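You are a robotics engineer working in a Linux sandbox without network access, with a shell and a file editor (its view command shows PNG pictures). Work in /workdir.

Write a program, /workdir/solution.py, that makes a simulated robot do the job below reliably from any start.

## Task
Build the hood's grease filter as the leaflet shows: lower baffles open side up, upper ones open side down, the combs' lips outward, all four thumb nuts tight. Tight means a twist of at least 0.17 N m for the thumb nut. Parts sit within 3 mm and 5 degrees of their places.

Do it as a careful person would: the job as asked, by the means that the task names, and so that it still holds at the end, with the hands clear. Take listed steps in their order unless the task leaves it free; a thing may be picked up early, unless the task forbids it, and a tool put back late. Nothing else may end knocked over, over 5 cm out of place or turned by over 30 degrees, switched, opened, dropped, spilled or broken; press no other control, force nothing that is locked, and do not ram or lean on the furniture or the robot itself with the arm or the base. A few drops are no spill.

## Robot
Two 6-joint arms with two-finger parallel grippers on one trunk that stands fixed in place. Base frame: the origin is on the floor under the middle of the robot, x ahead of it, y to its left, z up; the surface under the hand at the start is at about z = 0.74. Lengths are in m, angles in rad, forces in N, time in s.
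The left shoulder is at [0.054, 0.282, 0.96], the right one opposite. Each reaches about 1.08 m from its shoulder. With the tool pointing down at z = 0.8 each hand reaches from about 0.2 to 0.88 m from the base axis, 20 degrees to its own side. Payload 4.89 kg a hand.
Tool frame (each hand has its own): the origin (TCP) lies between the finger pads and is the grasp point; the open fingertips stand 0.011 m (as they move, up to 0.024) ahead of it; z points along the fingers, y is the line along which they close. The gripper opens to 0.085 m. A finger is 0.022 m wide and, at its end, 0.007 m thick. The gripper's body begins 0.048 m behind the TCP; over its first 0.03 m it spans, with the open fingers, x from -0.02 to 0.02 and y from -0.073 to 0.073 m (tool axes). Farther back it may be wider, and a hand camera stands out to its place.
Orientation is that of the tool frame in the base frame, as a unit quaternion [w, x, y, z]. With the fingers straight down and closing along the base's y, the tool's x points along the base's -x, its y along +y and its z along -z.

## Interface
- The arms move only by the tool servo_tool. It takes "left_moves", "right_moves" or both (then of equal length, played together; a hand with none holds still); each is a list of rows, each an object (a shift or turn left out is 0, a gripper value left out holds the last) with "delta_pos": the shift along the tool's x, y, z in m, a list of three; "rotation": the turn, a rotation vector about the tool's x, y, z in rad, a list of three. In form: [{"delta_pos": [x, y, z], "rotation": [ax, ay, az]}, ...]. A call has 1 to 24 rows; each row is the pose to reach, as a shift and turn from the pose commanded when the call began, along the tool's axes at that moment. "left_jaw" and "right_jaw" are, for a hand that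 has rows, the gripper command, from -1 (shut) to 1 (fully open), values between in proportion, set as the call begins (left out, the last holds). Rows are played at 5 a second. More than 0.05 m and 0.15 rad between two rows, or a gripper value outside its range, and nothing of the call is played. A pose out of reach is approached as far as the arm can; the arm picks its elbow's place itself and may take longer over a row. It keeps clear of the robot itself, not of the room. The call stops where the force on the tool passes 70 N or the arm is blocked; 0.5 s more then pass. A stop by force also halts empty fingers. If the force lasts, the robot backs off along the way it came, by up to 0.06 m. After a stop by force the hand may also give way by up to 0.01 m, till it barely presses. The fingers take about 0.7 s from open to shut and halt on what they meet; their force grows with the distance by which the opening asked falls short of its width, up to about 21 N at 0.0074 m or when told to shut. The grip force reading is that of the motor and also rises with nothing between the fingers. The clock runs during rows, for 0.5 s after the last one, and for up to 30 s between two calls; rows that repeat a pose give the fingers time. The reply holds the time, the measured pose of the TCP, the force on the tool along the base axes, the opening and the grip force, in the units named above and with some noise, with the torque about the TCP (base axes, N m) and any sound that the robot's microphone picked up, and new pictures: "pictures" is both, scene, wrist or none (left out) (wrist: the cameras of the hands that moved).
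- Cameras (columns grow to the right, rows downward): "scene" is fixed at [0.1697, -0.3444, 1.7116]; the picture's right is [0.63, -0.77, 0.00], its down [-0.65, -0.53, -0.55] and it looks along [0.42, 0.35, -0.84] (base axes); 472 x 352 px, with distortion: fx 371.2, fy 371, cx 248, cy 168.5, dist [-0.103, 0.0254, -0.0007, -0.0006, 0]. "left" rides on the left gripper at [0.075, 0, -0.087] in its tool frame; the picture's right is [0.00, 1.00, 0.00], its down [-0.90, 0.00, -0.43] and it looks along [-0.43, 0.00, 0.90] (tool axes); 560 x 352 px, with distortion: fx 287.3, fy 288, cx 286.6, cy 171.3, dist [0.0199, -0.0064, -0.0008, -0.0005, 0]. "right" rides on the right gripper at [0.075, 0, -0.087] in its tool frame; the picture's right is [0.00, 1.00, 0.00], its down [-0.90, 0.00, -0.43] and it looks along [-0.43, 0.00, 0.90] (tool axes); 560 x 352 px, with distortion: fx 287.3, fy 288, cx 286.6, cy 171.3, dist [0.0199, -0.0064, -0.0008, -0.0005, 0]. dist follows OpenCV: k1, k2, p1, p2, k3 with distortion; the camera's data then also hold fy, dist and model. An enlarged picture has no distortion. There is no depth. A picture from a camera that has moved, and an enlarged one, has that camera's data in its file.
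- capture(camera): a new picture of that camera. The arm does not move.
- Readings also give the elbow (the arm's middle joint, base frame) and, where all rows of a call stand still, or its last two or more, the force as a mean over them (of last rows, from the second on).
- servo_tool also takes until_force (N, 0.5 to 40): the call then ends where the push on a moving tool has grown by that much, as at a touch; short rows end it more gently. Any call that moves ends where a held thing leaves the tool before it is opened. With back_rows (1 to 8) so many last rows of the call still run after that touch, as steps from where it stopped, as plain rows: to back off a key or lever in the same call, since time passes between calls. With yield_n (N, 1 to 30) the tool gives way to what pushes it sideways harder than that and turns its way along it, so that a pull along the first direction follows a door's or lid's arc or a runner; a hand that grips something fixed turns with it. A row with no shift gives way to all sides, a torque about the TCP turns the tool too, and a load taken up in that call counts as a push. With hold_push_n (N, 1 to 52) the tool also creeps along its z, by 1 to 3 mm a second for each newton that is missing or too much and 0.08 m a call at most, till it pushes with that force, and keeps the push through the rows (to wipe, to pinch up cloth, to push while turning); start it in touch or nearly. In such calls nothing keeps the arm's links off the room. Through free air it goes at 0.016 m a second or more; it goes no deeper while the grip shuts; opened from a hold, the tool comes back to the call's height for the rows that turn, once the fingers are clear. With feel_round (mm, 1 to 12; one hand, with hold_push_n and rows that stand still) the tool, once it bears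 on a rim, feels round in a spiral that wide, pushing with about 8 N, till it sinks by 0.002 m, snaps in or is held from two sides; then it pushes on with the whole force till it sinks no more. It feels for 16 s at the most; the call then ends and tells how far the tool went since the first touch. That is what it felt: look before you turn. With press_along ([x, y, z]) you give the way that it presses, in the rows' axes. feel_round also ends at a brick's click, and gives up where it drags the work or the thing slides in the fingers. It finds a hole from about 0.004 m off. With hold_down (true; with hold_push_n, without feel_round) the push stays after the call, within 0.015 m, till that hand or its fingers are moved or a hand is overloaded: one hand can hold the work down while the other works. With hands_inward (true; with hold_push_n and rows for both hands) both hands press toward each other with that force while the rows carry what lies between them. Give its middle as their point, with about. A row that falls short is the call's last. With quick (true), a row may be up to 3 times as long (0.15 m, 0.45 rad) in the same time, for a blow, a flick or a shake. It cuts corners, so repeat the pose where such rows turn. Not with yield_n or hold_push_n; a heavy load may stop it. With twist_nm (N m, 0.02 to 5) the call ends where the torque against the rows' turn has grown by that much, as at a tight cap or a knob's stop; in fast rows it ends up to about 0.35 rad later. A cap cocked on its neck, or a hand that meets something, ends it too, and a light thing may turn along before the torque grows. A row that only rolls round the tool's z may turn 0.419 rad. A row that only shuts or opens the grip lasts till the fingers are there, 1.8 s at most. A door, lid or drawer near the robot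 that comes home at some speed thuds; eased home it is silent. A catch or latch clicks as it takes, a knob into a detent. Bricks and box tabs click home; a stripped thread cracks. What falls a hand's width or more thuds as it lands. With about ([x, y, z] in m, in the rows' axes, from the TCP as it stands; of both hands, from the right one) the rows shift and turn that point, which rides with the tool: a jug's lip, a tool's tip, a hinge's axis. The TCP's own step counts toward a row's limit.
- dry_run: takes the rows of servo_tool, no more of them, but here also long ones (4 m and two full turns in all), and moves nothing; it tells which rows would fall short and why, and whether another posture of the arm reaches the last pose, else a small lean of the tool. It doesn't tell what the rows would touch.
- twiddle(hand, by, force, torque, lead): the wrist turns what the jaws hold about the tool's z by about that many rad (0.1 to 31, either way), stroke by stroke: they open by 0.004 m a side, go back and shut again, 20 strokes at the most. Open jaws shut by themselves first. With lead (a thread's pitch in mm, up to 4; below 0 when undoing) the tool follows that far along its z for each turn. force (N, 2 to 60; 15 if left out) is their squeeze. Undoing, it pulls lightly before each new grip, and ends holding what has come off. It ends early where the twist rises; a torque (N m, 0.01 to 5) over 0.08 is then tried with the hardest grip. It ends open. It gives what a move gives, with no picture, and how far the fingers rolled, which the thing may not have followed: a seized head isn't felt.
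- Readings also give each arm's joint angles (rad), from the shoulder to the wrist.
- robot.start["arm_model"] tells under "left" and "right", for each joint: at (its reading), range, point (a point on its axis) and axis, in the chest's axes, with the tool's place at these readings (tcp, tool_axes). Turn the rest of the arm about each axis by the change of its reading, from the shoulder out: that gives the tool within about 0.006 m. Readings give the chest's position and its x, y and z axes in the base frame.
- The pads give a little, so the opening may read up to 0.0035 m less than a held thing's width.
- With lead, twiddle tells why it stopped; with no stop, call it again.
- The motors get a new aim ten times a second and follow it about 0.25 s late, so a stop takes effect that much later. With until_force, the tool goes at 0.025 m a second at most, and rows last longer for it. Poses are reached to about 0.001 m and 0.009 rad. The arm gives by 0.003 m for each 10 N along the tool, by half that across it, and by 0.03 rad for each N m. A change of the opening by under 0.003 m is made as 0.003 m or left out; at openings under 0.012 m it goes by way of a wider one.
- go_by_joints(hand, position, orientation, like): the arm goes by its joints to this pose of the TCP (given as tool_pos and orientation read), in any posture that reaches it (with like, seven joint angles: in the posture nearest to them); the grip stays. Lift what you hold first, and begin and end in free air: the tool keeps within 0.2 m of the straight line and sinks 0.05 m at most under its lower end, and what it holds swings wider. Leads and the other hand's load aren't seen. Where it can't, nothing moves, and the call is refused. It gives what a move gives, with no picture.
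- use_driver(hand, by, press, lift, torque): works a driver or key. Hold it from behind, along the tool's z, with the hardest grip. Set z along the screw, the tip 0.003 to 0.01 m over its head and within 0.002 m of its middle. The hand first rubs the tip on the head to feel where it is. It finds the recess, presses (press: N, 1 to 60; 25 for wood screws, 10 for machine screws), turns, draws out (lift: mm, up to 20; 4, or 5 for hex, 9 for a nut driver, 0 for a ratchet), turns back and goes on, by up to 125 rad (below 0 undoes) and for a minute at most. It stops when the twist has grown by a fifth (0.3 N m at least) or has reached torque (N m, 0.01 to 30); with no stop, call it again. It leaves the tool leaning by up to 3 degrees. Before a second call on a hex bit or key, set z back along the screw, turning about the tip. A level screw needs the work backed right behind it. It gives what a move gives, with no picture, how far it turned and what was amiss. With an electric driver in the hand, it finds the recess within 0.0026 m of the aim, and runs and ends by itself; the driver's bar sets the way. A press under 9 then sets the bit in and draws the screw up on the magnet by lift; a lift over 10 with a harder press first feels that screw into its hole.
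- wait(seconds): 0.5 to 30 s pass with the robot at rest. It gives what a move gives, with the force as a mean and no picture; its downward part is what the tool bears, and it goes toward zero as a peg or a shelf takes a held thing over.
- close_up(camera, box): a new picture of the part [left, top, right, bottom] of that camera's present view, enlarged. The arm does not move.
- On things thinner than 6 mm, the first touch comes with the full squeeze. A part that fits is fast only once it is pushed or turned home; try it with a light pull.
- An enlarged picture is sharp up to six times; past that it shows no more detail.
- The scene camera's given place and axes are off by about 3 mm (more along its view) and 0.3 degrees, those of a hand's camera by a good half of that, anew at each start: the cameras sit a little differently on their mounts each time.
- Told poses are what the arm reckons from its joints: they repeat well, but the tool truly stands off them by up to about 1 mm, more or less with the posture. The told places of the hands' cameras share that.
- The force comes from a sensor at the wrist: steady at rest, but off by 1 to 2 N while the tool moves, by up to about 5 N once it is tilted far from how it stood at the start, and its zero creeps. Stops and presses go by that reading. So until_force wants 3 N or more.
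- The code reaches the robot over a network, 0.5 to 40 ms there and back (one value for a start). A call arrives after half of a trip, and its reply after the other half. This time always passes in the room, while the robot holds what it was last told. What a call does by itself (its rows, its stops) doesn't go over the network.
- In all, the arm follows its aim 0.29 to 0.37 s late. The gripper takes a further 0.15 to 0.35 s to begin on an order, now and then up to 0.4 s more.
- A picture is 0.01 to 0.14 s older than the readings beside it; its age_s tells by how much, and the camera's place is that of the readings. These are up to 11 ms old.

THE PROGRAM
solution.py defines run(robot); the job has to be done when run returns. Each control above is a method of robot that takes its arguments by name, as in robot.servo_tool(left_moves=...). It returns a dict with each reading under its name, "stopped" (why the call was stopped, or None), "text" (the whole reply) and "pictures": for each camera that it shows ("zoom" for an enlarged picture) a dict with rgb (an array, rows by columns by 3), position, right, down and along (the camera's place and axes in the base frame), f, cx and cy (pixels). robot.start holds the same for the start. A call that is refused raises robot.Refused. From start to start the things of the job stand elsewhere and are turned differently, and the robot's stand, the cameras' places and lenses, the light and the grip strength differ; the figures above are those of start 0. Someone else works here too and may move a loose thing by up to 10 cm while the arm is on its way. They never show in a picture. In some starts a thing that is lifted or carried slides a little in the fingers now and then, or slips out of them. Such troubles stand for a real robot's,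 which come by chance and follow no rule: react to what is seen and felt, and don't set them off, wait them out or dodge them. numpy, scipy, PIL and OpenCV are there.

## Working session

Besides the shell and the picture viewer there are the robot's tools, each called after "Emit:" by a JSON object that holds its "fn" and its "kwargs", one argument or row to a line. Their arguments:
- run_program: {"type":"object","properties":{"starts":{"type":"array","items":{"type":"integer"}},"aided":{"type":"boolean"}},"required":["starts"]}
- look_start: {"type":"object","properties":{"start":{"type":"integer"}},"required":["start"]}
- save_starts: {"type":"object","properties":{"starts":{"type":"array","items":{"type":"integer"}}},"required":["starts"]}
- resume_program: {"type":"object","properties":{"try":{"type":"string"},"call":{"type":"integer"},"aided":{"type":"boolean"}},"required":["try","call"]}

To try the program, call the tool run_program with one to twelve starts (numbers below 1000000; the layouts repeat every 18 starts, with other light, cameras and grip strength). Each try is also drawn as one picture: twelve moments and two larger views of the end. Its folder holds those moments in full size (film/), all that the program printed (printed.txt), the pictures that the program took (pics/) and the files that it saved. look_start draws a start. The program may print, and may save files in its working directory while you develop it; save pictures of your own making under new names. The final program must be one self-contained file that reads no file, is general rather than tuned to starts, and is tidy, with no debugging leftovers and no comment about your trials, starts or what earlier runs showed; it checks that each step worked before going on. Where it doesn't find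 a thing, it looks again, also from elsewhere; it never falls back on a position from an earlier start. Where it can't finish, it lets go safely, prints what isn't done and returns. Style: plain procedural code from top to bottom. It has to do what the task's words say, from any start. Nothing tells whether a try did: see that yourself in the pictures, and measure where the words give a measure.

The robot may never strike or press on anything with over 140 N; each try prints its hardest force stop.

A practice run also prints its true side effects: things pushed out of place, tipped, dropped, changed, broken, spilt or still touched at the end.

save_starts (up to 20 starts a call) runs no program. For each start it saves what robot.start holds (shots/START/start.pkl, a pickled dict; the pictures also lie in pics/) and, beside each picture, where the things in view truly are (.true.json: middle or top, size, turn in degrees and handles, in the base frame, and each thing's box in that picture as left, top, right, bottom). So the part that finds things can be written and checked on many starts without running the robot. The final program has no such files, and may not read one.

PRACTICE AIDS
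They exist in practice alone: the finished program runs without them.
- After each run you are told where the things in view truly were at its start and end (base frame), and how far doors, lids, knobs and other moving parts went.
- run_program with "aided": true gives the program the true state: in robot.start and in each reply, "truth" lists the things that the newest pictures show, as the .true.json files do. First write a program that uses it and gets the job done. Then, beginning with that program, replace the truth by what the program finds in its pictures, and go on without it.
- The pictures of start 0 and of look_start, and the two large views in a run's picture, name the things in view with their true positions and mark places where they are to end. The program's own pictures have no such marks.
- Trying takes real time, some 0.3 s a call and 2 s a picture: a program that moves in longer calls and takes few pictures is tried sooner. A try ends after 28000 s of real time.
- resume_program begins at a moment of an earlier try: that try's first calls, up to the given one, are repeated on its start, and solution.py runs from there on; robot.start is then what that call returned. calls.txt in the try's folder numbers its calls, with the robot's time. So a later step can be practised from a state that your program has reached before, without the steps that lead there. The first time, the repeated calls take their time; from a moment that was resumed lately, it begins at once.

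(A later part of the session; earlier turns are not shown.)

```bash
cd /workdir; cat src/f_job.py
```

```text
# ---------------------------------------------------------------- taking a part up

# For each kind: its width between the fingers, where they take it (along, across), and how far down their tips go.
# A baffle is taken off its middle so that its end shows in the hand's camera.
GRIPS = {
    "lower baffle": (0.030, 0.016, 0, 0.005),
    "upper baffle": (0.030, 0.016, 0, 0.004),
    "comb": (0.0256, 0, 0.0018, 0.002),
    "rail": (0.022, 0, 0, 0.001),
    "handle": (0.014, 0, 0, 0.022),
    "nut": (0.024, 0, 0, 0.0075),
}
# How much wider than a part the fingers open.
SPARE = 0.008
# How far the hand may lean near the bench: with its camera below it, and with its camera above it.
LEANS = (-0.26, 1.08)


def can_reach(job, hand, pose, limit=REACH):
    return stretch(job, hand, pose) < limit and abs(heading(pose)) < WRIST_TURN


def fair_grasps(kind, pose):
    """The grasps with which an upright part can go straight into the filter."""
    width, along, across, tips = GRIPS[kind]
    roll, pitch, yaw = angles(pose)
    pose = shift(*pose[:3, 3], roll * (abs(roll) > 0.1), pitch * (abs(pitch) > 0.02), yaw)
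    ways = [(pose, 0), (pose, np.pi)]
    if kind == "nut":
        ways = [(shift(*pose[:3, 3], yaw=yaw), 0) for yaw in np.linspace(-1.5, 1.5, 11)]
    grips = [(pose, shift(0, across, tips + tip_depth(width), yaw=turn) @ shift(-along)) for pose, turn in ways]
    return [{"hand": pose @ grip, "held": inv(grip), "width": width, "fair": True, "cost": 0} for pose, grip in grips]


def grasp_across(kind, pose, base, depth, cost=0):
    """The grasp, turned like base, in which the fingers reach so deep over the part's section at base."""
    points = apply(inv(base) @ pose, SHAPES[kind]["points"])
    points = points[np.abs(points[:, 0]) < 0.011]
    tips = max(points[:, 2].max() - depth, points[:, 2].min() + 0.002)
    across = points[points[:, 2] > tips - 0.003, 1]
    hand = base @ shift(0, (across.min() + across.max()) / 2, tips + tip_depth(np.ptp(across)))
    return {"hand": hand, "held": inv(hand) @ pose, "width": np.ptp(across), "fair": False, "cost": cost}


def wall_grasps(kind, pose):
    """Grasps that pinch one wall of a baffle that lies open side up, as it must be taken out of another."""
    trough = pose @ FLIP if kind == "upper baffle" else pose
    hands = [trough @ turn @ shift(0, wall, 0.009 + tip_depth(0)) for turn in (np.eye(4), HALF_TURN)
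             for wall in (-0.01425, 0.01425)]
    return [{"hand": hand, "held": inv(hand) @ pose, "width": 0.004, "fair": False, "cost": 3 * upright(trough)}
            for hand in hands if "baffle" in kind and trough[2, 2] > 0.72]


def rough_grasps(kind, pose):
    """Grasps that will lift a part however it lies, to set it down better."""
    middle = middle_of(kind, pose)
    if kind == "nut":
        toward = np.arctan2(pose[1, 2], pose[0, 2]) if pose[2, 2] > -0.9 else np.pi
        ways = [(LEANS[0], np.pi, 1), (LEANS[0], 0, 2)] + [(0, turn, 3) for turn in np.arange(12) * np.pi / 6]
        return [grasp_across(kind, pose, shift(*middle[:3, 3], pitch=lean, yaw=toward + turn), 0.015, cost)
                for lean, turn, cost in ways]
    grasps = wall_grasps(kind, pose)
    for turn in (np.eye(4), HALF_TURN):
        roll, pitch, yaw = angles(middle @ turn)
        roll, pitch = np.clip((roll + np.pi / 4) % (np.pi / 2) - np.pi / 4, -0.35, 0.35), np.clip(pitch, -0.26, 0.26)
        for along in (-0.07, -0.048, -0.025, 0.025, 0.048, 0.07):
            base = shift(*apply(middle, (along, 0, 0)), roll, pitch, yaw)
            grasps += [grasp_across(kind, pose, base, depth, 1 + 20 * abs(along) + extra)
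                       for depth, extra in ((0.014, 0), (0.007, 1))]
    return grasps


def room_for(job, points, grasp):
    """How far the open gripper stays from these points; a grasp that has been blocked before has no room."""
    if any(norm(grasp["hand"][:3, 3] - other[:3, 3]) < 0.004 and abs(grasp["hand"][:3, 0] @ other[:3, 0]) > 0.98
           for other in job["blocked"]):
        return -0.005
    faces = np.vstack([gripper_faces(grasp["width"]), gripper_faces(grasp["width"] + SPARE), WRIST_FACES])
    return heights_over(faces, apply(inv(grasp["hand"] @ DOWN), points)).max(2).min()


def targets(job, hand, kind, held):
    """The free places that this hand can bring its part to, each with the part's pose in the frame."""
    found = []
    for number in free_places(job, kind):
        turns = [0] if kind == "comb" else np.arange(4) * np.pi / 2 if kind == "nut" else [0, np.pi]
        seats = [PLACES[kind][number] @ shift(yaw=turn) for turn in turns]
        seat = min(seats, key=lambda seat: abs(heading(job["frame"] @ seat @ inv(held))))
        if can_reach(job, hand, job["frame"] @ seat @ inv(held)):
            found.append((number, seat))
    return found


def worth_passing(hand, kind, held):
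    """Whether a long part comes nearer to upright when the other hand takes it a quarter turn further round."""
    return kind != "nut" and held[2, 2] < 0.7 and -side_of(hand) * held[1, 2] > -0.7


def plan_grasp(job, kind, pose):
    """The best hand and grasp for a part, and whether the fingers have room there."""
    points, options = known_points(job), []
    for grasp in (fair_grasps(kind, pose) if upright(pose) else []) + rough_grasps(kind, pose):
        room = room_for(job, points, grasp)
        for hand in HANDS:
            useful = (targets(job, hand, kind, grasp["held"]) if grasp["fair"]
                      else worth_passing(hand, kind, grasp["held"]))
            cost = (grasp["cost"] + 0.9 * (not useful) + 0.3 * (hand != nearer_hand(job, pose))
                    + 0.02 * abs(heading(grasp["hand"])) + 20 * max(0, 0.01 - room) + 3000 * max(0, -room))
            if can_reach(job, hand, grasp["hand"], REACH + 0.025):
                options.append((cost, hand, grasp, room > -0.0015))
    if not options:
        raise Trouble(f"the {kind} lies out of reach")
    return min(options, key=lambda option: option[0])[1:]


def make_room(job, hand, kind, pose, grasp):
    """Press lightly on a part that lies too close to its neighbour and slide it aside."""
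    neighbours = cKDTree(known_points(job))
    steps = [shift(*(by * level(grasp["hand"])[:3, 1])) for by in (-0.02, 0.02, -0.012, 0.012)]
    step = max(steps, key=lambda step: neighbours.query(apply(step @ pose, SHAPES[kind]["points"]))[0].min())
    travel(job, hand, raised(grasp["hand"], 0.035), max(grasp["width"] - 0.01, 0))
    lower(job, hand, grasp["hand"], 4)
    play(job, hand, line(hand_pose(job, hand), step @ hand_pose(job, hand), 0.003), hold_push_n=5)
    rise(job, hand)
    job["loose"].append((kind, step @ pose))


def see_held(job, hand, views, spread=GRIPPED):
    """Measure how the part sits in the fingers: it stays put in the views while its background shifts."""
    kind, held = job["held"][hand]
    views = [dict(view, camera=inv(view["hand"]) @ view["camera"], hand=np.eye(4)) for view in views]
    held, support = locate(views, SHAPES[kind], held, spread)
    if support < GOOD_FIT or "baffle" in kind and ends_share(views, SHAPES[kind], held) < 0.35:
        raise Trouble(f"the {kind} does not show in the fingers as it should")
    job["held"][hand] = kind, held
    return held


def draw_back(job, hand):
    """Open just enough to clear what is between the fingers and back off along them."""
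    set_jaw(job, hand, opening(job, hand) + SPARE)
    move(job, hand, hand_pose(job, hand) @ shift(z=0.05), step=0.02)


def let_go(job, hand):
    released(job, hand)
    draw_back(job, hand)


def lift(job, hand, by):
    """Raise the held part gently; one that is caught is let go where it is."""
    start, bearing = hand_pose(job, hand), np.clip(job["now"][hand + "_contact_force"][2], 0, 30)
    if glide(job, hand, [raised(start, by)], 0.005, until_force=6 + float(bearing)):
        kind = job["held"][hand][0]
        job["blocked"].append(start)
        let_go(job, hand)
        raise Trouble(f"the {kind} is caught and does not come up")


def grip(job, hand, kind, grasp):
    """Go down over the part from just above it and shut the fingers on it."""
    glide(job, hand, [grasp["hand"]], 0.005, until_force=4)
    held = inv(hand_pose(job, hand)) @ grasp["hand"] @ grasp["held"]
    if norm(held[:3, 3] - grasp["held"][:3, 3]) > 0.004:
        job["blocked"].append(grasp["hand"])
        raise Trouble(f"the fingers met something above the {kind}")
    set_jaw(job, hand, 0)
    width = opening(job, hand)
    if width < EMPTY or grasp["fair"] and abs(width - grasp["width"]) > 0.004:
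        job["blocked"] += [grasp["hand"]] * (width >= EMPTY)
        raise Trouble(f"the fingers shut to {width:.4f} m, which is no {kind}")
    job["held"][hand] = kind, raised(grasp["held"], held[2, 3] - grasp["held"][2, 3])


def pick(job, hand, kind, grasp):
    travel(job, hand, grasp["hand"] @ shift(z=0.035), grasp["width"] + SPARE)
    grip(job, hand, kind, grasp)
    lift(job, hand, 0.04)
    job["blocked"], job["mirages"] = [], []
    if grasp["fair"]:
        see_held(job, hand, [take_view(job, hand)], (0.0005,) + GRIPPED[1:])


def pass_over(job, hand):
    """Hand a long part to the other hand, which takes it a quarter turn further round."""
    taker, quarter = other_hand(hand), side_of(hand) * np.pi / 2
    travel(job, hand, shift(0.45, 0.03, TABLE + 0.2, roll=-quarter / 2))
    kind, held = job["held"][hand]
    base = hand_pose(job, hand) @ shift(np.copysign(0.05, middle_of(kind, held)[0, 3]), roll=quarter)
    grasp = grasp_across(kind, hand_pose(job, hand) @ held, base, 0.014)
    move(job, taker, grasp["hand"] @ shift(z=0.15), grasp["hand"] @ shift(z=0.04), gap=grasp["width"] + 2 * SPARE)
    grip(job, taker, kind, grasp)
    let_go(job, hand)
    move(job, hand, hand_pose(job, hand) @ shift(z=0.1))


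def put_aside(job, hand):
    """Set the held part down on the bare bench, where both hands reach it; a nut is stood up as far as it goes."""
    kind, held = job["held"][hand]
    lean = np.arctan2(1e-6 - held[0, 2], held[2, 2]) if kind == "nut" else np.arctan(held[2, 0] / held[0, 0])
    pose = shift(pitch=np.clip(lean, *LEANS), yaw=side_of(hand) * np.pi / 2) @ held
    points = known_points(job)
    point = max(job["bare"], key=lambda point: min((np.abs(points - point)[:, :2] - (0.06, 0.16)).max(1).min(), 0))
    pose[:3, 3] = 0
    pose[:3, 3] = point - (0, 0, apply(pose, SHAPES[kind]["points"])[:, 2].min())
    travel(job, hand, raised(pose, 0.04) @ inv(held))
    lower(job, hand, raised(pose, -0.006) @ inv(held), 4)
    let_go(job, hand)
    job["loose"].append((kind, pose))


# ---------------------------------------------------------------- putting a part in

STUD_TIP = 0.061
# A nut sits this high over its place on the start of its thread; a baffle that stops higher lies on a tooth.
THREAD = 0.0067
TWIST = 0.23


def overlook(job, hand, over):
    """A pose at the same height and heading from which the camera sees one whole side of the frame."""
    turn = heading(inv(job["frame"]) @ over)
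    pose = job["frame"] @ shift(yaw=turn) @ shift(-0.076 if abs(np.cos(turn)) > 0.7 else -0.033)
    return drawn_in(job, hand, rigid(over[:3, :3], [pose[0, 3], pose[1, 3], over[2, 3]]), REACH)


def line_up(job, hand, seat):
    """Hold the part over its place and judge part and frame in the same pictures; returns the hand's goal."""
    for _ in range(4):
        kind, before = job["held"][hand]
        over = raised(job["frame"] @ seat, STUD_TIP + 0.02 - seat[2, 3]) @ inv(before)
        views = []
        for pose in (overlook(job, hand, over), over):
            travel(job, hand, pose)
            views.append(take_view(job, hand))
        held = see_held(job, hand, views)
        see_frame(job, [dict(view, holds=[(kind, view["hand"] @ held)]) for view in views])
        goal = job["frame"] @ seat @ inv(held)
        if norm(goal[:2, 3] - over[:2, 3]) < 0.003 and norm(as_vector(inv(before) @ held)[3:5]) < 0.04:
            return goal
    raise Trouble(f"the {kind} would not stay lined up")


def seat_part(job, hand, seat):
    """Lower the part into its place by touch; one that lands on a stud feels round for it."""
    kind = job["held"][hand][0]
    entry = 0.02 if "baffle" in kind else STUD_TIP + 0.005 - seat[2, 3]
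    for _ in range(3):
        goal = line_up(job, hand, seat)
        move(job, hand, raised(goal, STUD_TIP + 0.012 - seat[2, 3]), raised(goal, entry), step=0.015)
        settle_at(job, hand, raised(goal, entry))
        lower(job, hand, raised(goal, -0.002))
        if "baffle" not in kind and hand_pose(job, hand)[2, 3] - goal[2, 3] > THREAD + 0.001:
            play(job, hand, [hand_pose(job, hand)] * 2, hold_push_n=5, feel_round=5)
        short = hand_pose(job, hand)[2, 3] - goal[2, 3]
        if short < THREAD + (0 if "baffle" in kind else 0.002):
            let_go(job, hand)
            return
        lift(job, hand, STUD_TIP + 0.02 - seat[2, 3] - short)
    raise Trouble(f"the {kind} stopped {short:.3f} m above its place")


def place_of(job, kind, pose):
    """The number of the free place that the part lies in, if any."""
    for number in free_places(job, kind):
        error = inv(job["frame"] @ PLACES[kind][number]) @ pose
        along = error[0, 0] if kind == "comb" else abs(error[0, 0])
        if kind == "nut":
            lies_in = norm(error[:2, 3]) < 0.004 and abs(error[2, 3] - 0.003) < 0.007 and upright(error)
        else:
            lies_in = norm(error[:3, 3]) < 0.003 and min(along, error[2, 2]) > np.cos(0.08)
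        if lies_in:
            return number
    return None


def overview(job, hand):
    yaw = crosswise(job["frame"])
    view = view_from(job, hand, apply(shift(*job["frame"][:3, 3], yaw=yaw), (-0.012, 0, 0)), 0.3, yaw)
    see_frame(job, [view])
    return view


def shows_in_place(job, views, kind, number):
    """Whether a part that is left out of the list of placed ones shows in this place."""
    others = assembly(job, job["frame"])[1:]
    pose, support = locate(views, SHAPES[kind], job["frame"] @ PLACES[kind][number], SEATED, others)
    return (support > GOOD_FIT and place_of(job, kind, pose) == number
            and (PATCHES[kind][0] != "metal" or colour_share(views, kind, pose) > 0.82)
            and (kind == "nut" or ends_share(views, SHAPES[kind], pose, others) > 0.45))


def check_layer(job, hand, kind):
    """Look at the placed parts of this kind. One that is found lying elsewhere counts as loose again."""
    view = overview(job, hand)
    for number in [number for other, number in job["placed"] if other == kind]:
        place, lost = job["frame"] @ PLACES[kind][number], missing(job, kind)
        job["placed"].remove((kind, number))
        try:
            seen = shows_in_place(job, [view], kind, number) or shows_in_place(
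                job, [close_view(job, hand, kind, place, lean) for lean in (-0.4, 0)], kind, number)
            if not seen:
                search_near(job, kind, place, look_round(job, place))
        finally:
            if missing(job, kind) > lost:
                job["placed"].append((kind, number))
            elif kind == "nut":
                job["tight"].discard(number)


def next_part(job, kind):
    """Take a part off the list of loose ones: what lies on top comes first, then what is nearest to the frame."""
    ranks = [(norm(pose[:2, 3] - job["frame"][:2, 3]) - 10 * middle_of(kind, pose)[2, 3], index)
             for index, (other, pose) in enumerate(job["loose"]) if other == kind]
    if not ranks:
        raise Trouble(f"no loose {kind} was found")
    return job["loose"].pop(min(ranks)[1])[1]


def add_part(job, kind):
    """Fetch one loose part of this kind and put it into the filter, or a step nearer to it."""
    if missing(job, kind) == len(free_places(job, kind)):
        search_bench(job)
    job["last"] = next_part(job, kind)
    pose = look_closely(job, kind, job["last"])
    if pose is None:
        job["mirages"].append(job["last"][:2, 3])
        raise Trouble(f"the {kind} is not where it was")
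    if place_of(job, kind, pose) is not None:
        job["placed"].append((kind, place_of(job, kind, pose)))
        return
    hand, grasp, has_room = plan_grasp(job, kind, pose)
    if not has_room or len(job["blocked"]) > 2:
        job["blocked"].clear()
        make_room(job, hand, kind, pose, grasp)
        return
    pick(job, hand, kind, grasp)
    held = job["held"][hand][1]
    places = targets(job, hand, kind, held) if grasp["fair"] else []
    if places:
        number, seat = max(places, key=lambda place: norm((job["frame"] @ place[1] - pose)[:2, 3]))
        seat_part(job, hand, seat)
        job["placed"].append((kind, number))
        if kind != "nut":
            check_layer(job, hand, kind)
    elif worth_passing(hand, kind, held):
        pass_over(job, hand)
        put_aside(job, other_hand(hand))
    else:
        put_aside(job, hand)


def tighten(job, number):
    """Turn a nut that sits on its stud till the wrist feels that it is tight."""
    hand, width = nearer_hand(job, job["frame"] @ PLACES["nut"][number]), GRIPS["nut"][0]
    overview(job, hand)
    job["last"] = job["frame"] @ PLACES["nut"][number]
    tips_on_seat = shift(*job["last"][:3, 3]) @ shift(z=tip_depth(width))
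    travel(job, hand, raised(tips_on_seat, 0.035), width + SPARE + 0.002)
    for height in [0.012] + [0.0075] * 5:
        lower(job, hand, raised(tips_on_seat, height), 4)
        reply = noted(job, job["robot"].twiddle(hand=hand, by=31, lead=1.0, torque=TWIST))
        stopped = reply["stopped"] or "it turns on and on"
        if "torque asked" in stopped:
            break
    rise(job, hand)
    reached = re.search(r"at about ([\d.]+) N m", stopped)
    if "torque asked" not in stopped and not (reached and float(reached[1]) >= 0.19):
        job["placed"].remove(("nut", number))
        raise Trouble(f"the nut did not get tight: {stopped}")
    job["tight"].add(number)
    check_layer(job, hand, "nut")


# ---------------------------------------------------------------- the job

PATIENCE = 14


def free_hands(job):
    """Set down what the hands hold and take them up out of the way."""
    for hand in HANDS:
        if hand not in job["held"] and hand_pose(job, hand)[2, 3] < TABLE + 0.25:
            draw_back(job, hand)
    for hand in list(job["held"]):
        put_aside(job, hand)


def recover(job, kind):
    """After a trouble: empty the hands, then look again at the filter and wherever such a part was lost."""
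    trail = [job["last"]] + [place for place in job["trails"][kind] if norm((place - job["last"])[:2, 3]) > 0.05]
    job["trails"][kind] = trail
    free_hands(job)
    views = look_round(job, job["frame"])
    if not find_frame(job, views):
        search_bench(job)
    away = [place for place in trail if norm((place - job["frame"])[:2, 3]) > 0.05]
    for place in sorted(away + [job["frame"]], key=lambda place: norm((place - trail[0])[:2, 3])):
        search_near(job, kind, place, views if place is job["frame"] else look_round(job, place))
        if not missing(job, kind):
            break
    if job["placed"] and not any(covers("frame", job["frame"], pose[:3, 3], 0.02) for _, pose in job["loose"]):
        check_layer(job, nearer_hand(job, job["frame"]), job["placed"][-1][0])


def undone(job):
    """What is left to do, in its order: a kind of part to put in, or the number of a nut to tighten."""
    slack = [number for kind, number in job["placed"] if kind == "nut" and number not in job["tight"]]
    return [("nut", number) for number in slack] + [(kind, None) for kind in PLACES for _ in free_places(job, kind)]


def new_job(robot):
    bases = {hand: np.array(robot.start["chest position"][:2]) + robot.start["arm_model"][hand]["point"][0][:2]
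             for hand in HANDS}
    return {"robot": robot, "now": dict(robot.start), "bases": bases, "mount": {hand: np.eye(4) for hand in HANDS},
            "frame": shift(*BENCH_MIDDLE, TABLE), "last": shift(*BENCH_MIDDLE, TABLE), "bare": None, "searches": 0,
            "loose": [], "placed": [], "tight": set(), "held": {}, "blocked": [], "mirages": [],
            "trails": {kind: [] for kind in PLACES}}


def build(job):
    """Work through the steps till all are done or PATIENCE tries in a row have brought the job no further."""
    best, idle, troubled = 0, 0, False
    while undone(job) and idle < PATIENCE:
        try:
            kind, nut = undone(job)[0]
            if job["bare"] is None:
                get_bearings(job)
            elif troubled:
                recover(job, kind)
            elif nut is None:
                add_part(job, kind)
            else:
                tighten(job, nut)
            troubled = False
        except (Trouble, job["robot"].Refused) as trouble:
            print("Trouble:", trouble)
            troubled = True
        done = len(job["placed"]) + len(job["tight"])
        best, idle = max(best, done), 0 if done > best else idle + 1


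def finish(job):
    """Leave the hands empty and clear of the filter, and say how far the job got."""
    try:
        free_hands(job)
    except (Trouble, job["robot"].Refused) as trouble:
        print("Trouble:", trouble)
    for hand in HANDS:
        try:
            if hand in job["held"]:
                lower(job, hand, raised(hand_pose(job, hand), TABLE + 0.03 - hand_pose(job, hand)[2, 3]))
                let_go(job, hand)
            park(job, hand)
        except (Trouble, job["robot"].Refused) as trouble:
            print("Trouble:", trouble)
    if undone(job):
        left = [f"{len(free_places(job, kind))} x {kind}" for kind in PLACES if free_places(job, kind)]
        print(f"Not done. Not in place: {', '.join(left) or 'none'}. Nuts not tight: {len(STUDS) - len(job['tight'])}.")
    else:
        print("The filter is built and its four nuts are tight.")


def run(robot):
    job = new_job(robot)
    build(job)
    finish(job)
```

```bash
cd /workdir; cat lg.sh; cat sv.py; cat dev.py; ./lg.sh 026_start5 490 | cut -c1-200 | head -150
```

```text
#!/bin/sh
# lg.sh run from to : log between calls
awk -v a=$2 -v b=${3:-99999} '/^== #/{n=substr($2,2)+0} n>=a&&n<=b&&!/^~/' runs/$1/log.txt | sed 's/stopped in row/row/; s/the force on the tool changed by as much as was asked.*/touch/; s/; the commanded.*//' | grep -v "frame \[.*0\.[0-3]. .$" | uniq | cut -c1-120
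# sv.py run id[:crop] ... : show views (a trailing z zooms the middle)
from lib import *
run=sys.argv[1]; D=load(run); ims=[]
for a in sys.argv[2:]:
    v=V(D[int(a.rstrip('zk'))]); im=overlay(v,v['state']['loose'] if 'k' in a else (),2 if 'z' in a else 1)
    if 'z' in a: im=im[60:412,280:840].copy()
    cv2.putText(im,a,(5,18),0,0.6,(255,255,0),2); ims.append(im)
sheet(ims,min(3,len(ims)) if len(ims)!=4 else 2)


# ================= development hooks
import pickle as _pk, time as _tm
np.set_printoptions(precision=1,suppress=True,linewidth=170)
_log=open('log.txt','w'); _print=print
def print(*a):
    _print(*a,file=_log,flush=True)
    if str(a[0]).startswith(('Trouble','END','Traceback','INJ')): _print(' '.join(map(str,a))[-700:] if str(a[0]).startswith('Traceback') else ' '.join(map(str,a))[:100])
_L={'views':[],'n':0,'job':None}
def _s(p):
    v=np.r_[p[:3,3]*1000,np.degrees(Rotation.from_matrix(p[:3,:3]).as_euler('xyz'))]; return '['+' '.join('%.1f'%x for x in v)+']'
def _wrap(name,after=None,before=None):
    f=globals()[name]
    def g(*a,**k):
        if before: before(*a,**k)
        r=f(*a,**k)
        if after: after(r,*a,**k)
        return r
    globals()[name]=g
def _try(name,rep):
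    f=globals()[name]
    def g(*a,**k):
        try: return f(*a,**k)
        finally: rep(*a,**k)
    globals()[name]=g
def _noted(r,job,reply):
    _L['n']+=1
    if reply.get('stopped') and 'as much as was asked' not in reply['stopped']: print('   #%d t%.0f STOP'%(_L['n'],reply['t']),reply['stopped'][:150],reply.get('fingers rolled',''))
    for l in reply.get('text','').split('\n'):
        if any(w in l.lower() for w in('sound','heard','thud','click','crack','feel','felt')): print('   #%d SOUND'%_L['n'],l[:150])
_wrap('noted',_noted)
_vo=view_of
def _state(job): return {k:x for k,x in job.items() if k not in('robot','now')}
def view_of(picture,mount,hp,op):
    v=_vo(picture,mount,hp,op); _L['n']+=1; v['id']=_L['n']
    job=_L['job']
    if job:
        pic={k:x for k,x in picture.items() if k!='rgb'}
        _L['views'].append(dict(id=v['id'],pic=pic,jpg=cv2.imencode('.png',picture['rgb'])[1],mount=mount,hand=hp,op=op,state=_pk.loads(_pk.dumps(_state(job)))))
    return v
def _nj(r,robot): _L['job']=r
if 'RESUME' in globals():
    _nj0=new_job
    def new_job(robot):
        import base64
        R=RESUME[min(RESUME,key=lambda t:abs(t-robot.start['t']))]
        robot.start.setdefault('arm_model',{h:{'point':[[0.06,s*0.42,0]]} for h,s in(('left',1),('right',-1))}); robot.start.setdefault('chest position',[0,0,0.96])
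        job=_nj0(robot); job['now'].update(R[2]); job['now'].update(robot.start)
        job.update(_pk.loads(base64.b64decode(R[1]))); _L['n']=R[0]; _L['recover']=R[3]; return job
    _b0=build
    def build(job):
        if _L['recover']:
            try: recover(job,undone(job)[0][0])
            except Trouble as t: print('Trouble:',t)
        _b0(job)
_wrap('new_job',_nj)
_last={}
def _loc(r,*a,**k): _last['fit']=r
_wrap('locate',_loc)
_wrap('fit_frame',lambda r,job,views,*a:print('  #%d frame'%views[-1]['id'],_s(r[0]),'%.2f'%r[1],len(views)))
_wrap('calibrate',lambda r,job,hand,v:print('cal',hand,'mount',_s(job['mount'][hand]),'frame',_s(job['frame'])))
_wrap('fit_lying',lambda r,v,kind,g:print('~  #%d lying'%v[-1]['id'],kind,_s(r[0]),'%.2f'%r[1]))
_wrap('fit_fallen',lambda r,v,kind,g:kind=='nut' or print('~  #%d fallen'%v[-1]['id'],kind,_s(r[0]),'%.2f'%r[1]))
def _bf(r,*a): _last['best']=r
_wrap('best_fit',_bf)
def _es(r,*a,**k): k or _last.update(share=r)
_wrap('edge_share',_es)
def _cr(r,job,v,kind,p,s):
    _last['credit']=r; print('~   credit',_s(p),'%.2f %.2f'%(s,r))
_wrap('credit',_cr)
_wrap('look_closely',lambda r,job,kind,p:print('  #%d close'%_L['n'],kind,_s(_last['best'][0]),'%.2f share %.2f credit %.2f'%(_last['best'][1],_last.get('share',0),_last.get('credit',0)),'NONE' if r is None else ''))
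_wrap('take_stock',lambda r,job,*a:print('  stock missing',{k:missing(job,k) for k in PLACES if missing(job,k)}))
_ST={}
def _ap(job,kind,rec=False):
    print('== #%d t%.0f'%(_L['n'],job['now']['t']),'RECOVER' if rec else '',kind,len(job['placed']))
    _ST[_L['n']]=(_pk.dumps(_state(job)),{k:x for k,x in job['now'].items() if k.startswith(('left_','right_')) or k=='t'},rec)
_wrap('add_part',before=_ap)
_wrap('tighten',before=lambda job,n:_ap(job,'tighten %d'%n))
_wrap('recover',before=lambda job,k:_ap(job,k,True))
_wrap('room_for',lambda r,job,p,g:g.update(room=r))
_wrap('plan_grasp',lambda r,*a:print('  plan',r[0],'fair' if r[1]['fair'] else 'ROUGH',_s(r[1]['hand']),'w %.1f room %.1f'%(r[1]['width']*1000,r[1]['room']*1000)))
_wrap('grip',lambda r,job,hand,*a:print('  #%d gripped'%_L['n'],hand,'w %.1f'%(1000*opening(job,hand)),'F',job['now'][hand+'_contact_force']))
_try('see_held',lambda job,hand,view,*a:print('  #%d held'%view[-1]['id'],_s(_last['fit'][0]),'%.2f'%_last['fit'][1]))
_wrap('shows_in_place',lambda r,job,v,kind,n:print('  seat' if not r or len(v)>1 else '~ seat',kind,n,_s(inv(job['frame']@PLACES[kind][n])@_last['fit'][0]),'%.2f'%_last['fit'][1],r))
_wrap('lower',lambda r,job,hand,*a,**k:print('  #%d lower short %.1f'%(_L['n'],r*1000),'F',job['now'][hand+'_contact_force']))
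_wrap('put_aside',lambda r,job,hand,*a:print('  aside',_s(job['loose'][-1][1])))
_wrap('make_room',lambda r,job,hand,*a:print('  dragged',_s(job['loose'][-1][1])))
_wrap('pass_over',lambda r,job,hand,*a:print('  passed over'))
_run=run
def run(robot):
    t0=_tm.time()
    try: _run(robot)
    except Exception as e:
        import traceback; print(traceback.format_exc())
    finally:
        job=_L['job']
        _ap(job,'end')
        _pk.dump(_L['views'],open('views.pkl','wb')); _pk.dump(_ST,open('states.pkl','wb'))
        print('END calls',_L['n'],'placed',len(job['placed']),'tight',len(job['tight']),'t %.0f'%job['now']['t'],'real %.0f'%(_tm.time()-t0))
== #500 t951 RECOVER nut 15
  #507 frame [544.6 174.1 740.4 0.0 0.0 7.9] 0.64 2
  stock missing {'nut': 1}
  #521 close nut [453.2 186.9 756.6 -4.8 40.1 -179.8] 0.55 share 0.46 credit 1.00 
== #521 t996  nut 15
  #527 close nut [453.4 187.0 757.0 -5.6 41.1 -179.8] 0.55 share 0.45 credit 1.01 
  plan left ROUGH [446.5 186.0 786.0 0.0 0.0 8.6] w 23.7 room -1.7
  #529 lower short 11.8 F [0.7, 0.3, 0.1]
  dragged [455.2 175.2 757.0 -5.6 41.1 -179.8]
== #531 t1025  nut 15
  #537 close nut [451.3 189.3 755.8 -3.9 38.4 -134.8] 0.57 share 0.48 credit 1.05 
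  plan left ROUGH [447.2 184.2 784.7 0.0 0.0 21.5] w 25.9 room -5.5
  #539 lower short 19.1 F [-0.3, 0.4, 0.5]
  dragged [455.7 178.1 755.8 -3.9 38.4 -134.8]
== #541 t1047  nut 15
  #547 close nut [450.7 189.0 756.2 -5.5 35.5 -134.5] 0.60 share 0.52 credit 1.12 
  plan left ROUGH [447.2 184.0 785.1 0.0 0.0 24.9] w 25.9 room -6.8
  #549 lower short 18.9 F [-0.7, -1.0, 0.0]
  dragged [455.7 178.2 756.2 -5.5 35.5 -134.5]
== #551 t1070  nut 15
  #557 close nut [450.4 188.9 755.6 -5.9 34.0 -134.4] 0.56 share 0.49 credit 1.05 
  plan left ROUGH [447.1 183.9 784.5 0.0 0.0 26.2] w 25.8 room -7.5
  #559 lower short 19.4 F [-0.6, 0.2, 0.9]
  dragged [455.7 178.1 755.6 -5.9 34.0 -134.4]
== #561 t1093  nut 15
  #567 close nut [448.7 188.6 744.7 -0.6 -0.2 0.0] 0.47 share 0.35 credit 0.52 NONE
Trouble: the nut is not where it was
== #567 t1101 RECOVER nut 15
  #573 frame [544.3 173.9 740.8 0.0 0.0 7.9] 0.63 2
  stock missing {'nut': 1}
  #587 close nut [450.1 187.9 747.4 -2.5 -6.3 0.1] 0.48 share 0.38 credit 0.56 NONE
  #593 close nut [448.3 188.3 745.5 -0.5 1.5 -0.0] 0.51 share 0.39 credit 0.60 NONE
  stock missing {'nut': 1}
  #605 close nut [448.2 188.8 745.7 0.7 1.1 0.0] 0.50 share 0.38 credit 0.58 NONE
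  #611 close nut [448.4 188.8 746.2 0.8 0.6 0.0] 0.48 share 0.43 credit 0.61 NONE
  stock missing {'nut': 1}
  #617 close nut [432.6 166.7 742.2 5.6 52.2 0.6] 0.40 share 0.36 credit 0.59 NONE
  #623 close nut [447.7 188.6 745.3 -0.1 3.4 -0.0] 0.45 share 0.36 credit 0.51 NONE
  #625 frame [544.5 174.3 740.4 0.0 0.0 7.8] 0.60 1
== #625 t1256  nut 15
  #630 close nut [517.6 -60.7 749.4 0.9 -4.8 -0.0] 0.68 share 0.91 credit 1.60 
  plan right fair [517.6 -60.7 781.0 0.0 0.0 0.0] w 24.0 room 54.3
  #633 gripped right w 23.6 F [1.0, 0.7, 0.3]
  #635 held [-0.4 -0.0 -32.7 -0.0 -1.8 -0.0] 0.72
  #639 held [-1.0 -0.2 -31.6 0.0 -1.3 -0.0] 0.76
  #639 frame [546.0 173.6 742.7 0.0 0.0 7.7] 0.55 2
  #645 lower short 7.9 F [1.0, 0.4, 0.5]
== #647 t1294  tighten 3 16
  #650 frame [543.9 174.6 741.0 0.0 0.0 7.9] 0.58 1
  #652 lower short -0.0 F [-0.3, -0.6, -0.5]
  #654 lower short 0.2 F [-0.9, -0.5, -0.4]
  #656 lower short -0.2 F [-0.4, -0.3, 0.3]
   #657 t1470 STOP the twist at the wrist rose to the torque asked for 0.942
  #660 frame [544.1 174.6 740.9 0.0 0.0 7.8] 0.60 1
== #660 t1475  nut 16
  #665 close nut [631.1 -74.1 749.0 2.2 -5.1 -0.1] 0.71 share 0.89 credit 1.60 
  plan right fair [631.1 -74.1 780.6 0.0 0.0 0.0] w 24.0 room 17.4
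  #668 gripped right w 24.4 F [0.6, -0.2, 0.2]
  #670 held [-0.5 -0.1 -32.5 -0.0 -2.3 0.0] 0.69
  #674 held [-2.0 -0.1 -31.3 -0.1 -1.2 -0.0] 0.76
  #674 frame [545.9 174.0 743.3 0.0 0.0 7.6] 0.53 2
  #680 lower short 7.6 F [1.4, 0.1, 0.9]
== #682 t1513  tighten 1 17
  #685 frame [543.8 174.2 741.1 0.0 0.0 7.8] 0.60 1
  #687 lower short -0.3 F [0.0, -0.8, -0.5]
  #689 lower short 0.2 F [-1.0, -0.8, -0.9]
  #691 lower short 0.3 F [-1.2, -1.3, -1.3]
   #692 t1701 STOP the twist at the wrist rose to the torque asked for 3.159
  #695 frame [543.7 174.5 741.0 0.0 0.0 7.7] 0.60 1
== #695 t1706  nut 17
  #700 close nut [675.0 -54.5 750.7 1.4 -1.8 -0.0] 0.73 share 0.90 credit 1.64 
  plan right fair [675.0 -54.5 782.4 0.0 0.0 0.0] w 24.0 room 66.9
  #703 gripped right w 23.2 F [0.7, 0.4, 0.3]
  #705 held [-0.1 0.2 -31.5 -0.1 -0.7 0.0] 0.79
  #709 held [0.3 -0.0 -32.3 -0.0 -0.5 0.0] 0.79
  #709 frame [545.5 174.0 743.2 0.0 0.0 7.6] 0.47 2
  #715 lower short 7.9 F [0.6, -0.6, 1.0]
== #717 t1745  tighten 2 18
  #720 frame [543.6 174.8 740.9 0.0 0.0 7.7] 0.61 1
  #722 lower short 0.0 F [-1.4, -1.4, -0.9]
  #724 lower short 0.2 F [-1.0, -0.8, -0.7]
  #726 lower short 0.4 F [-0.5, -0.4, -1.3]
   #727 t1924 STOP the twist at the wrist rose to the torque asked for 2.478
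  #730 frame [544.0 174.8 740.9 0.0 0.0 7.8] 0.62 1
== #730 t1928  nut 18
  #743 frame [545.4 174.6 741.0 0.0 0.0 7.8] 0.59 2
  stock missing {'nut': 1}
Trouble: no loose nut was found
== #756 t1964 RECOVER nut 18
  #760 frame [545.0 174.9 740.0 0.0 0.0 7.9] 0.65 2
  stock missing {'nut': 1}
  #774 close nut [621.8 116.7 779.7 175.8 89.9 -85.8] 0.42 share 0.26 credit 0.44 NONE
  #780 close nut [623.2 117.2 750.5 0.3 88.7 89.6] 0.34 share 0.26 credit 0.44 NONE
  stock missing {'nut': 1}
  #786 close nut [447.7 188.4 745.4 -1.5 2.3 -0.0] 0.46 share 0.40 credit 0.56 NONE
  #792 close nut [447.2 188.5 745.2 -1.8 4.3 -0.1] 0.48 share 0.37 credit 0.55 NONE
  stock missing {'nut': 1}
  #804 close nut [449.1 188.1 745.7 -3.4 -2.1 0.1] 0.46 share 0.38 credit 0.55 NONE
  #810 close nut [448.0 187.7 746.0 -5.0 1.3 -0.1] 0.47 share 0.40 credit 0.57 NONE
  stock missing {'nut': 1}
  #822 close nut [448.8 189.5 746.8 1.0 -1.5 -0.0] 0.47 share 0.39 credit 0.56 NONE
  #828 close nut [447.6 188.7 744.9 -1.0 3.6 -0.0] 0.47 share 0.38 credit 0.55 NONE
  #830 frame [543.9 174.6 740.9 0.0 0.0 7.8] 0.61 1
== #830 t2160  nut 18
  #843 frame [545.2 174.8 741.5 0.0 0.0 7.8] 0.60 2
  stock missing {'nut': 1}
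Trouble: no loose nut was found
== #856 t2198 RECOVER nut 18
  #860 frame [545.0 174.8 739.7 0.0 0.0 7.9] 0.62 2
  stock missing {'nut': 1}
  #874 close nut [592.9 120.6 789.8 -174.3 86.2 -140.7] 0.31 share 0.47 credit 0.59 NONE
  #880 close nut [597.8 128.8 752.6 -6.0 50.0 -0.5] 0.31 share 0.47 credit 0.59 NONE
  stock missing {'nut': 1}
  #886 close nut [447.5 189.2 745.5 0.9 4.1 0.0] 0.47 share 0.42 credit 0.58 NONE
  #892 close nut [449.2 188.6 745.5 -1.0 -2.6 0.0] 0.49 share 0.37 credit 0.55 NONE
  stock missing {'nut': 1}
  #904 close nut [447.4 189.4 744.9 1.1 3.5 0.0] 0.45 share 0.37 credit 0.53 NONE
  #910 close nut [448.2 188.9 745.4 -0.8 1.6 -0.0] 0.49 share 0.37 credit 0.56 NONE
  stock missing {'nut': 1}
  #922 close nut [447.5 189.3 745.7 0.3 3.0 0.0] 0.47 share 0.40 credit 0.57 NONE
  #928 close nut [448.0 189.1 745.7 -0.1 2.1 -0.0] 0.49 share 0.38 credit 0.57 NONE
  #930 frame [543.9 175.0 740.8 0.0 0.0 7.8] 0.62 1
== #930 t2391  nut 18
  #943 frame [544.8 174.7 741.3 0.0 0.0 7.8] 0.59 2
  stock missing {'nut': 1}
Trouble: no loose nut was found
== #956 t2428 RECOVER nut 18
  #960 frame [544.7 174.9 740.1 0.0 0.0 7.9] 0.64 2
  stock missing {'nut': 1}
  #974 close nut [617.1 116.5 781.6 -3.4 83.1 93.4] 0.48 share 0.29 credit 0.47 NONE
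  #980 close nut [620.4 117.7 777.6 -2.4 82.0 92.4] 0.44 share 0.29 credit 0.47 NONE
  stock missing {}
== #980 t2485  nut 18
  #986 close nut [439.4 75.7 765.5 175.8 87.2 4.2] 0.43 share 0.29 credit 0.47 NONE
Trouble: the nut is not where it was
== #986 t2501 RECOVER nut 18
  #992 frame [544.1 174.4 740.7 0.0 0.0 7.9] 0.64 2
  stock missing {'nut': 1}
  #1006 close nut [449.7 188.8 746.2 -0.5 -4.9 0.0] 0.46 share 0.38 credit 0.55 NONE
  #1012 close nut [455.3 191.1 767.3 -3.2 73.8 -176.8] 0.49 share 0.29 credit 0.78 NONE
  stock missing {'nut': 1}
  #1024 close nut [447.6 189.4 745.2 0.8 3.2 0.0] 0.50 share 0.41 credit 0.61 NONE
  #1030 close nut [447.3 188.7 745.9 -1.3 4.5 -0.1] 0.48 share 0.34 credit 0.51 NONE
  stock missing {'nut': 1}
  #1036 close nut [447.9 188.8 746.0 -0.4 1.8 -0.0] 0.49 share 0.38 credit 0.56 NONE
  #1042 close nut [447.0 189.1 745.2 0.7 5.2 0.0] 0.47 share 0.37 credit 0.53 NONE
  stock missing {'nut': 1}
  #1054 close nut [448.0 189.3 745.6 1.1 1.9 0.0] 0.49 share 0.40 credit 0.59 NONE
  #1060 close nut [447.7 189.1 745.6 0.5 3.0 0.0] 0.47 share 0.41 credit 0.58 NONE
  stock missing {'nut': 1}
```

```bash
cd /workdir; cat lib.py; ls runs/026_start5 runs/026_start5/film; tail -30 runs/026_start5/printed.txt | cut -c1-200
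```

```text
import pickle,sys,json,time,glob,os
exec(''.join(open(f).read() for f in sorted(glob.glob('/workdir/src/*.py'))))
np.set_printoptions(precision=2,suppress=True,linewidth=170)
def load(run):
    out={}
    for d in pickle.load(open(f'/workdir/runs/{run}/views.pkl','rb')): out[d['id']]=d
    return out
def V(d):
    v=view_of(dict(d['pic'],rgb=cv2.imdecode(d['jpg'],1)),d['mount'],d['hand'],d['op']); v['state']=d['state']; v['id']=d['id']; return v
def S(p):
    v=np.r_[p[:3,3]*1000,np.degrees(Rotation.from_matrix(p[:3,:3]).as_euler('xyz'))]; return '['+' '.join('%.1f'%x for x in v)+']'
def P(x,y,z,r=0,p=0,w=0): return shift(x/1000,y/1000,z/1000,*np.radians([r,p,w]))
def overlay(v,items=(),k=1,others=()):
    im=cv2.resize((255*(v['rgb']/255.)**0.8).astype('uint8'),None,fx=k,fy=k,interpolation=cv2.INTER_CUBIC)
    for kind,pose in items:
        Q,N=outline(v,SHAPES[kind],pose,others)[:2]
        for u in pixels(v,Q,pose): cv2.circle(im,tuple(np.round(((u+0.5)*k-0.5)*8).astype(int)),4 if k==1 else 7,(255,0,0),-1,cv2.LINE_AA,3)
    return im
def sheet(ims,cols,fn='/workdir/pics/m.png'):
    h=max(i.shape[0] for i in ims); w=max(i.shape[1] for i in ims)
    ims=[np.pad(i,((0,h-i.shape[0]),(0,w-i.shape[1]),(0,0))) for i in ims]; ims+=[ims[0]*0]*(-len(ims)%cols)
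    cv2.imwrite(fn,np.vstack([np.hstack(ims[i:i+cols]) for i in range(0,len(ims),cols)])[...,::-1])
runs/026_start5:
calls.txt
film
film.png
log.txt
pics
printed.txt
solution.py
states.pkl
views.pkl

runs/026_start5/film:
00_0s.png
01_60s.png
02_150s.png
03_272s.png
04_427s.png
05_669s.png
06_966s.png
07_1202s.png
08_1597s.png
09_2146s.png
10_2658s.png
11_3166s.png
INJ drop upper baffle #241 [5.6 -158.0 78.7 -0.7 1.5 -51.9]
Trouble: injected
INJ drop upper baffle #308 [6.9 -206.1 80.2 4.0 -1.7 -48.0]
Trouble: injected
INJ drop nut #499 [-124.2 76.1 80.8 -2.8 3.3 -0.1]
Trouble: injected
Trouble: the nut is not where it was
Trouble: no loose nut was found
Trouble: no loose nut was found
Trouble: no loose nut was found
Trouble: the nut is not where it was
Trouble: no loose nut was found
Trouble: the nut is not where it was
Trouble: the nut is not where it was
END calls 1265 placed 18 tight 3 t 3166 real 2966
```

```bash
cd /workdir; python3 sv.py 026_start5 523z 525z 527z 563z 565z 567z; cp pics/m.png pics/m5.png; ./lg.sh 026_start0 604 700 | head -60;  ./lg.sh 026_start16 590 720 | head -90
```

```text
== #604 t1109 RECOVER nut 15
  #611 frame [660.4 129.3 741.0 0.0 0.0 90.1] 0.55 2
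  stock missing {'nut': 1}
  #619 close nut [628.8 38.6 753.8 -5.0 33.1 -134.4] 0.71 share 0.70 credit 1.41 
== #619 t1146  nut 15
  #625 close nut [628.8 38.2 754.5 -3.8 33.2 -134.6] 0.70 share 0.69 credit 1.39 
  plan left ROUGH [625.3 33.7 783.4 0.0 0.0 82.4] w 25.8 room -7.1
  #627 lower short 11.6 F [-0.3, -0.1, 0.2]
  dragged [609.0 40.9 754.5 -3.8 33.2 -134.6]
== #629 t1178  nut 15
  #633 close nut [619.5 38.3 744.8 2.1 -0.4 -0.0] 0.60 share 0.68 credit 1.28 
  plan left fair [619.5 38.3 776.4 0.0 0.0 -51.6] w 24.0 room -7.6
  #635 lower short 27.0 F [0.1, -0.3, 1.6]
  dragged [628.9 45.8 744.8 2.1 -0.4 -0.0]
== #637 t1194  nut 15
  #641 close nut [620.7 37.7 743.5 -0.7 -1.5 0.0] 0.68 share 0.73 credit 1.42 
  plan left fair [620.7 37.7 775.2 0.0 0.0 -85.9] w 24.0 room -8.2
  #643 lower short 28.3 F [-0.4, -0.2, 2.1]
  dragged [608.7 36.8 743.5 -0.7 -1.5 0.0]
== #645 t1210  nut 15
  #649 close nut [620.7 38.0 743.3 1.0 -1.4 -0.0] 0.65 share 0.67 credit 1.32 
  plan left fair [620.7 38.0 774.9 0.0 0.0 -85.9] w 24.0 room -8.5
  #651 lower short 28.4 F [-0.2, -0.1, 1.9]
  dragged [608.7 37.1 743.3 1.0 -1.4 -0.0]
== #653 t1227  nut 15
  #657 close nut [620.4 38.1 743.5 1.6 -1.1 -0.0] 0.63 share 0.65 credit 1.27 
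  plan left fair [620.4 38.1 775.1 0.0 0.0 -51.6] w 24.0 room -8.3
  #659 lower short 28.3 F [0.2, -0.5, 2.3]
  dragged [636.1 50.5 743.5 1.6 -1.1 -0.0]
== #661 t1243  nut 15
  #665 close nut [621.6 37.5 742.6 -0.7 -3.1 0.0] 0.62 share 0.66 credit 1.29 
  plan left fair [621.6 37.5 774.2 0.0 0.0 -85.9] w 24.0 room -7.9
  #667 lower short 29.2 F [0.1, -0.6, 2.4]
  dragged [609.6 36.6 742.6 -0.7 -3.1 0.0]
== #669 t1259  nut 15
  #673 close nut [620.0 38.3 744.3 1.8 -0.7 -0.0] 0.61 share 0.67 credit 1.28 
  plan left fair [620.0 38.3 776.0 0.0 0.0 -51.6] w 24.0 room -7.9
  #675 lower short 27.5 F [0.0, -0.5, 1.8]
  dragged [610.6 30.9 744.3 1.8 -0.7 -0.0]
== #677 t1275  nut 15
  #683 close nut [620.3 35.9 743.7 -0.9 -2.2 0.0] 0.65 share 0.57 credit 1.22 
  plan left fair [620.3 35.9 775.3 0.0 0.0 -85.9] w 24.0 room -8.5
  #685 lower short 28.1 F [0.3, -0.5, 2.2]
  dragged [632.2 36.7 743.7 -0.9 -2.2 0.0]
== #687 t1300  nut 15
  #691 close nut [621.0 36.2 742.9 -0.1 -3.2 0.0] 0.71 share 0.57 credit 1.28 
  plan left fair [621.0 36.2 774.5 0.0 0.0 -85.9] w 24.0 room -7.7
  #693 lower short 28.9 F [-0.3, -0.7, 2.1]
  dragged [633.0 37.0 742.9 -0.1 -3.2 0.0]
== #695 t1317  nut 15
  #699 close nut [620.4 36.0 743.3 -0.5 -1.8 0.0] 0.72 share 0.58 credit 1.30 
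  plan left fair [620.4 36.0 775.0 0.0 0.0 -85.9] w 24.0 room -8.3
  #701 lower short 28.4 F [0.1, -0.3, 1.7]
  dragged [632.4 36.9 743.3 -0.5 -1.8 0.0]
== #597 t1274  nut 16
  #602 close nut [526.2 -56.3 749.0 1.7 -6.0 -0.1] 0.64 share 0.84 credit 1.48 
  plan right fair [526.2 -56.3 780.6 0.0 0.0 51.6] w 24.0 room 15.8
  #605 gripped right w 24.6 F [0.1, -0.1, 0.3]
  #607 held [-0.4 0.3 -32.7 -0.0 -2.6 0.0] 0.62
INJ drop nut #609 [29.8 -40.9 105.7 -6.1 -2.5 97.3]
Trouble: injected
== #610 t1302 RECOVER nut 16
  #619 frame [600.6 134.2 739.7 0.0 0.0 -86.1] 0.55 2
  stock missing {}
== #625 t1327  nut 16
  #630 close nut [702.7 -44.9 747.2 -3.1 -4.4 0.1] 0.66 share 0.82 credit 1.49 
  plan right fair [702.7 -44.9 778.8 0.0 0.0 -34.4] w 24.0 room 10.9
  #633 gripped right w 24.6 F [0.2, 0.0, 0.3]
  #635 held [-0.4 0.3 -31.6 -0.1 -2.0 0.0] 0.68
  #639 held [-0.5 0.3 -31.2 0.0 -1.5 0.0] 0.69
  #639 frame [601.5 134.5 741.4 0.0 0.0 -86.0] 0.43 2
  #645 lower short 7.2 F [0.1, -0.4, 0.3]
== #647 t1366  tighten 2 17
  #650 frame [601.0 134.8 739.3 0.0 0.0 -86.1] 0.52 1
  #652 lower short -0.1 F [0.0, -1.1, -0.9]
  #654 lower short 0.2 F [0.2, -1.1, -1.1]
  #656 lower short -0.3 F [0.2, -0.8, -1.1]
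   #657 t1538 STOP the twist at the wrist rose to the torque asked for 0.314
  #660 frame [601.0 135.2 739.4 0.0 0.0 -86.2] 0.52 1
== #660 t1542  nut 17
  #666 close nut [511.1 272.8 753.5 5.5 39.6 -90.3] 0.32 share 0.82 credit 1.49 NONE
Trouble: the nut is not where it was
== #666 t1551 RECOVER nut 17
  #672 frame [600.8 135.3 740.0 0.0 0.0 -86.1] 0.54 2
  stock missing {'nut': 1}
  #686 close nut [467.6 61.1 758.0 -179.1 79.5 -135.9] 0.29 share 0.47 credit 0.28 NONE
  stock missing {}
== #686 t1594  nut 17
  #693 close nut [528.6 -11.4 773.4 -0.7 85.2 -89.3] 0.40 share 0.47 credit 0.28 NONE
Trouble: the nut is not where it was
== #693 t1616 RECOVER nut 17
  #700 frame [600.1 135.2 740.3 0.0 0.0 -86.3] 0.59 2
  stock missing {'nut': 1}
  #716 close nut [572.8 47.3 750.2 -3.7 49.7 -90.3] 0.65 share 0.56 credit 1.21 
== #716 t1679  nut 17
  #722 close nut [572.7 47.2 750.4 -3.5 49.9 -90.3] 0.61 share 0.53 credit 1.14 
  plan left ROUGH [573.3 39.2 778.9 0.0 0.0 -85.7] w 23.7 room -5.3
  #724 lower short 12.4 F [0.0, -0.4, -0.1]
  dragged [584.7 48.1 750.4 -3.5 49.9 -90.3]
```

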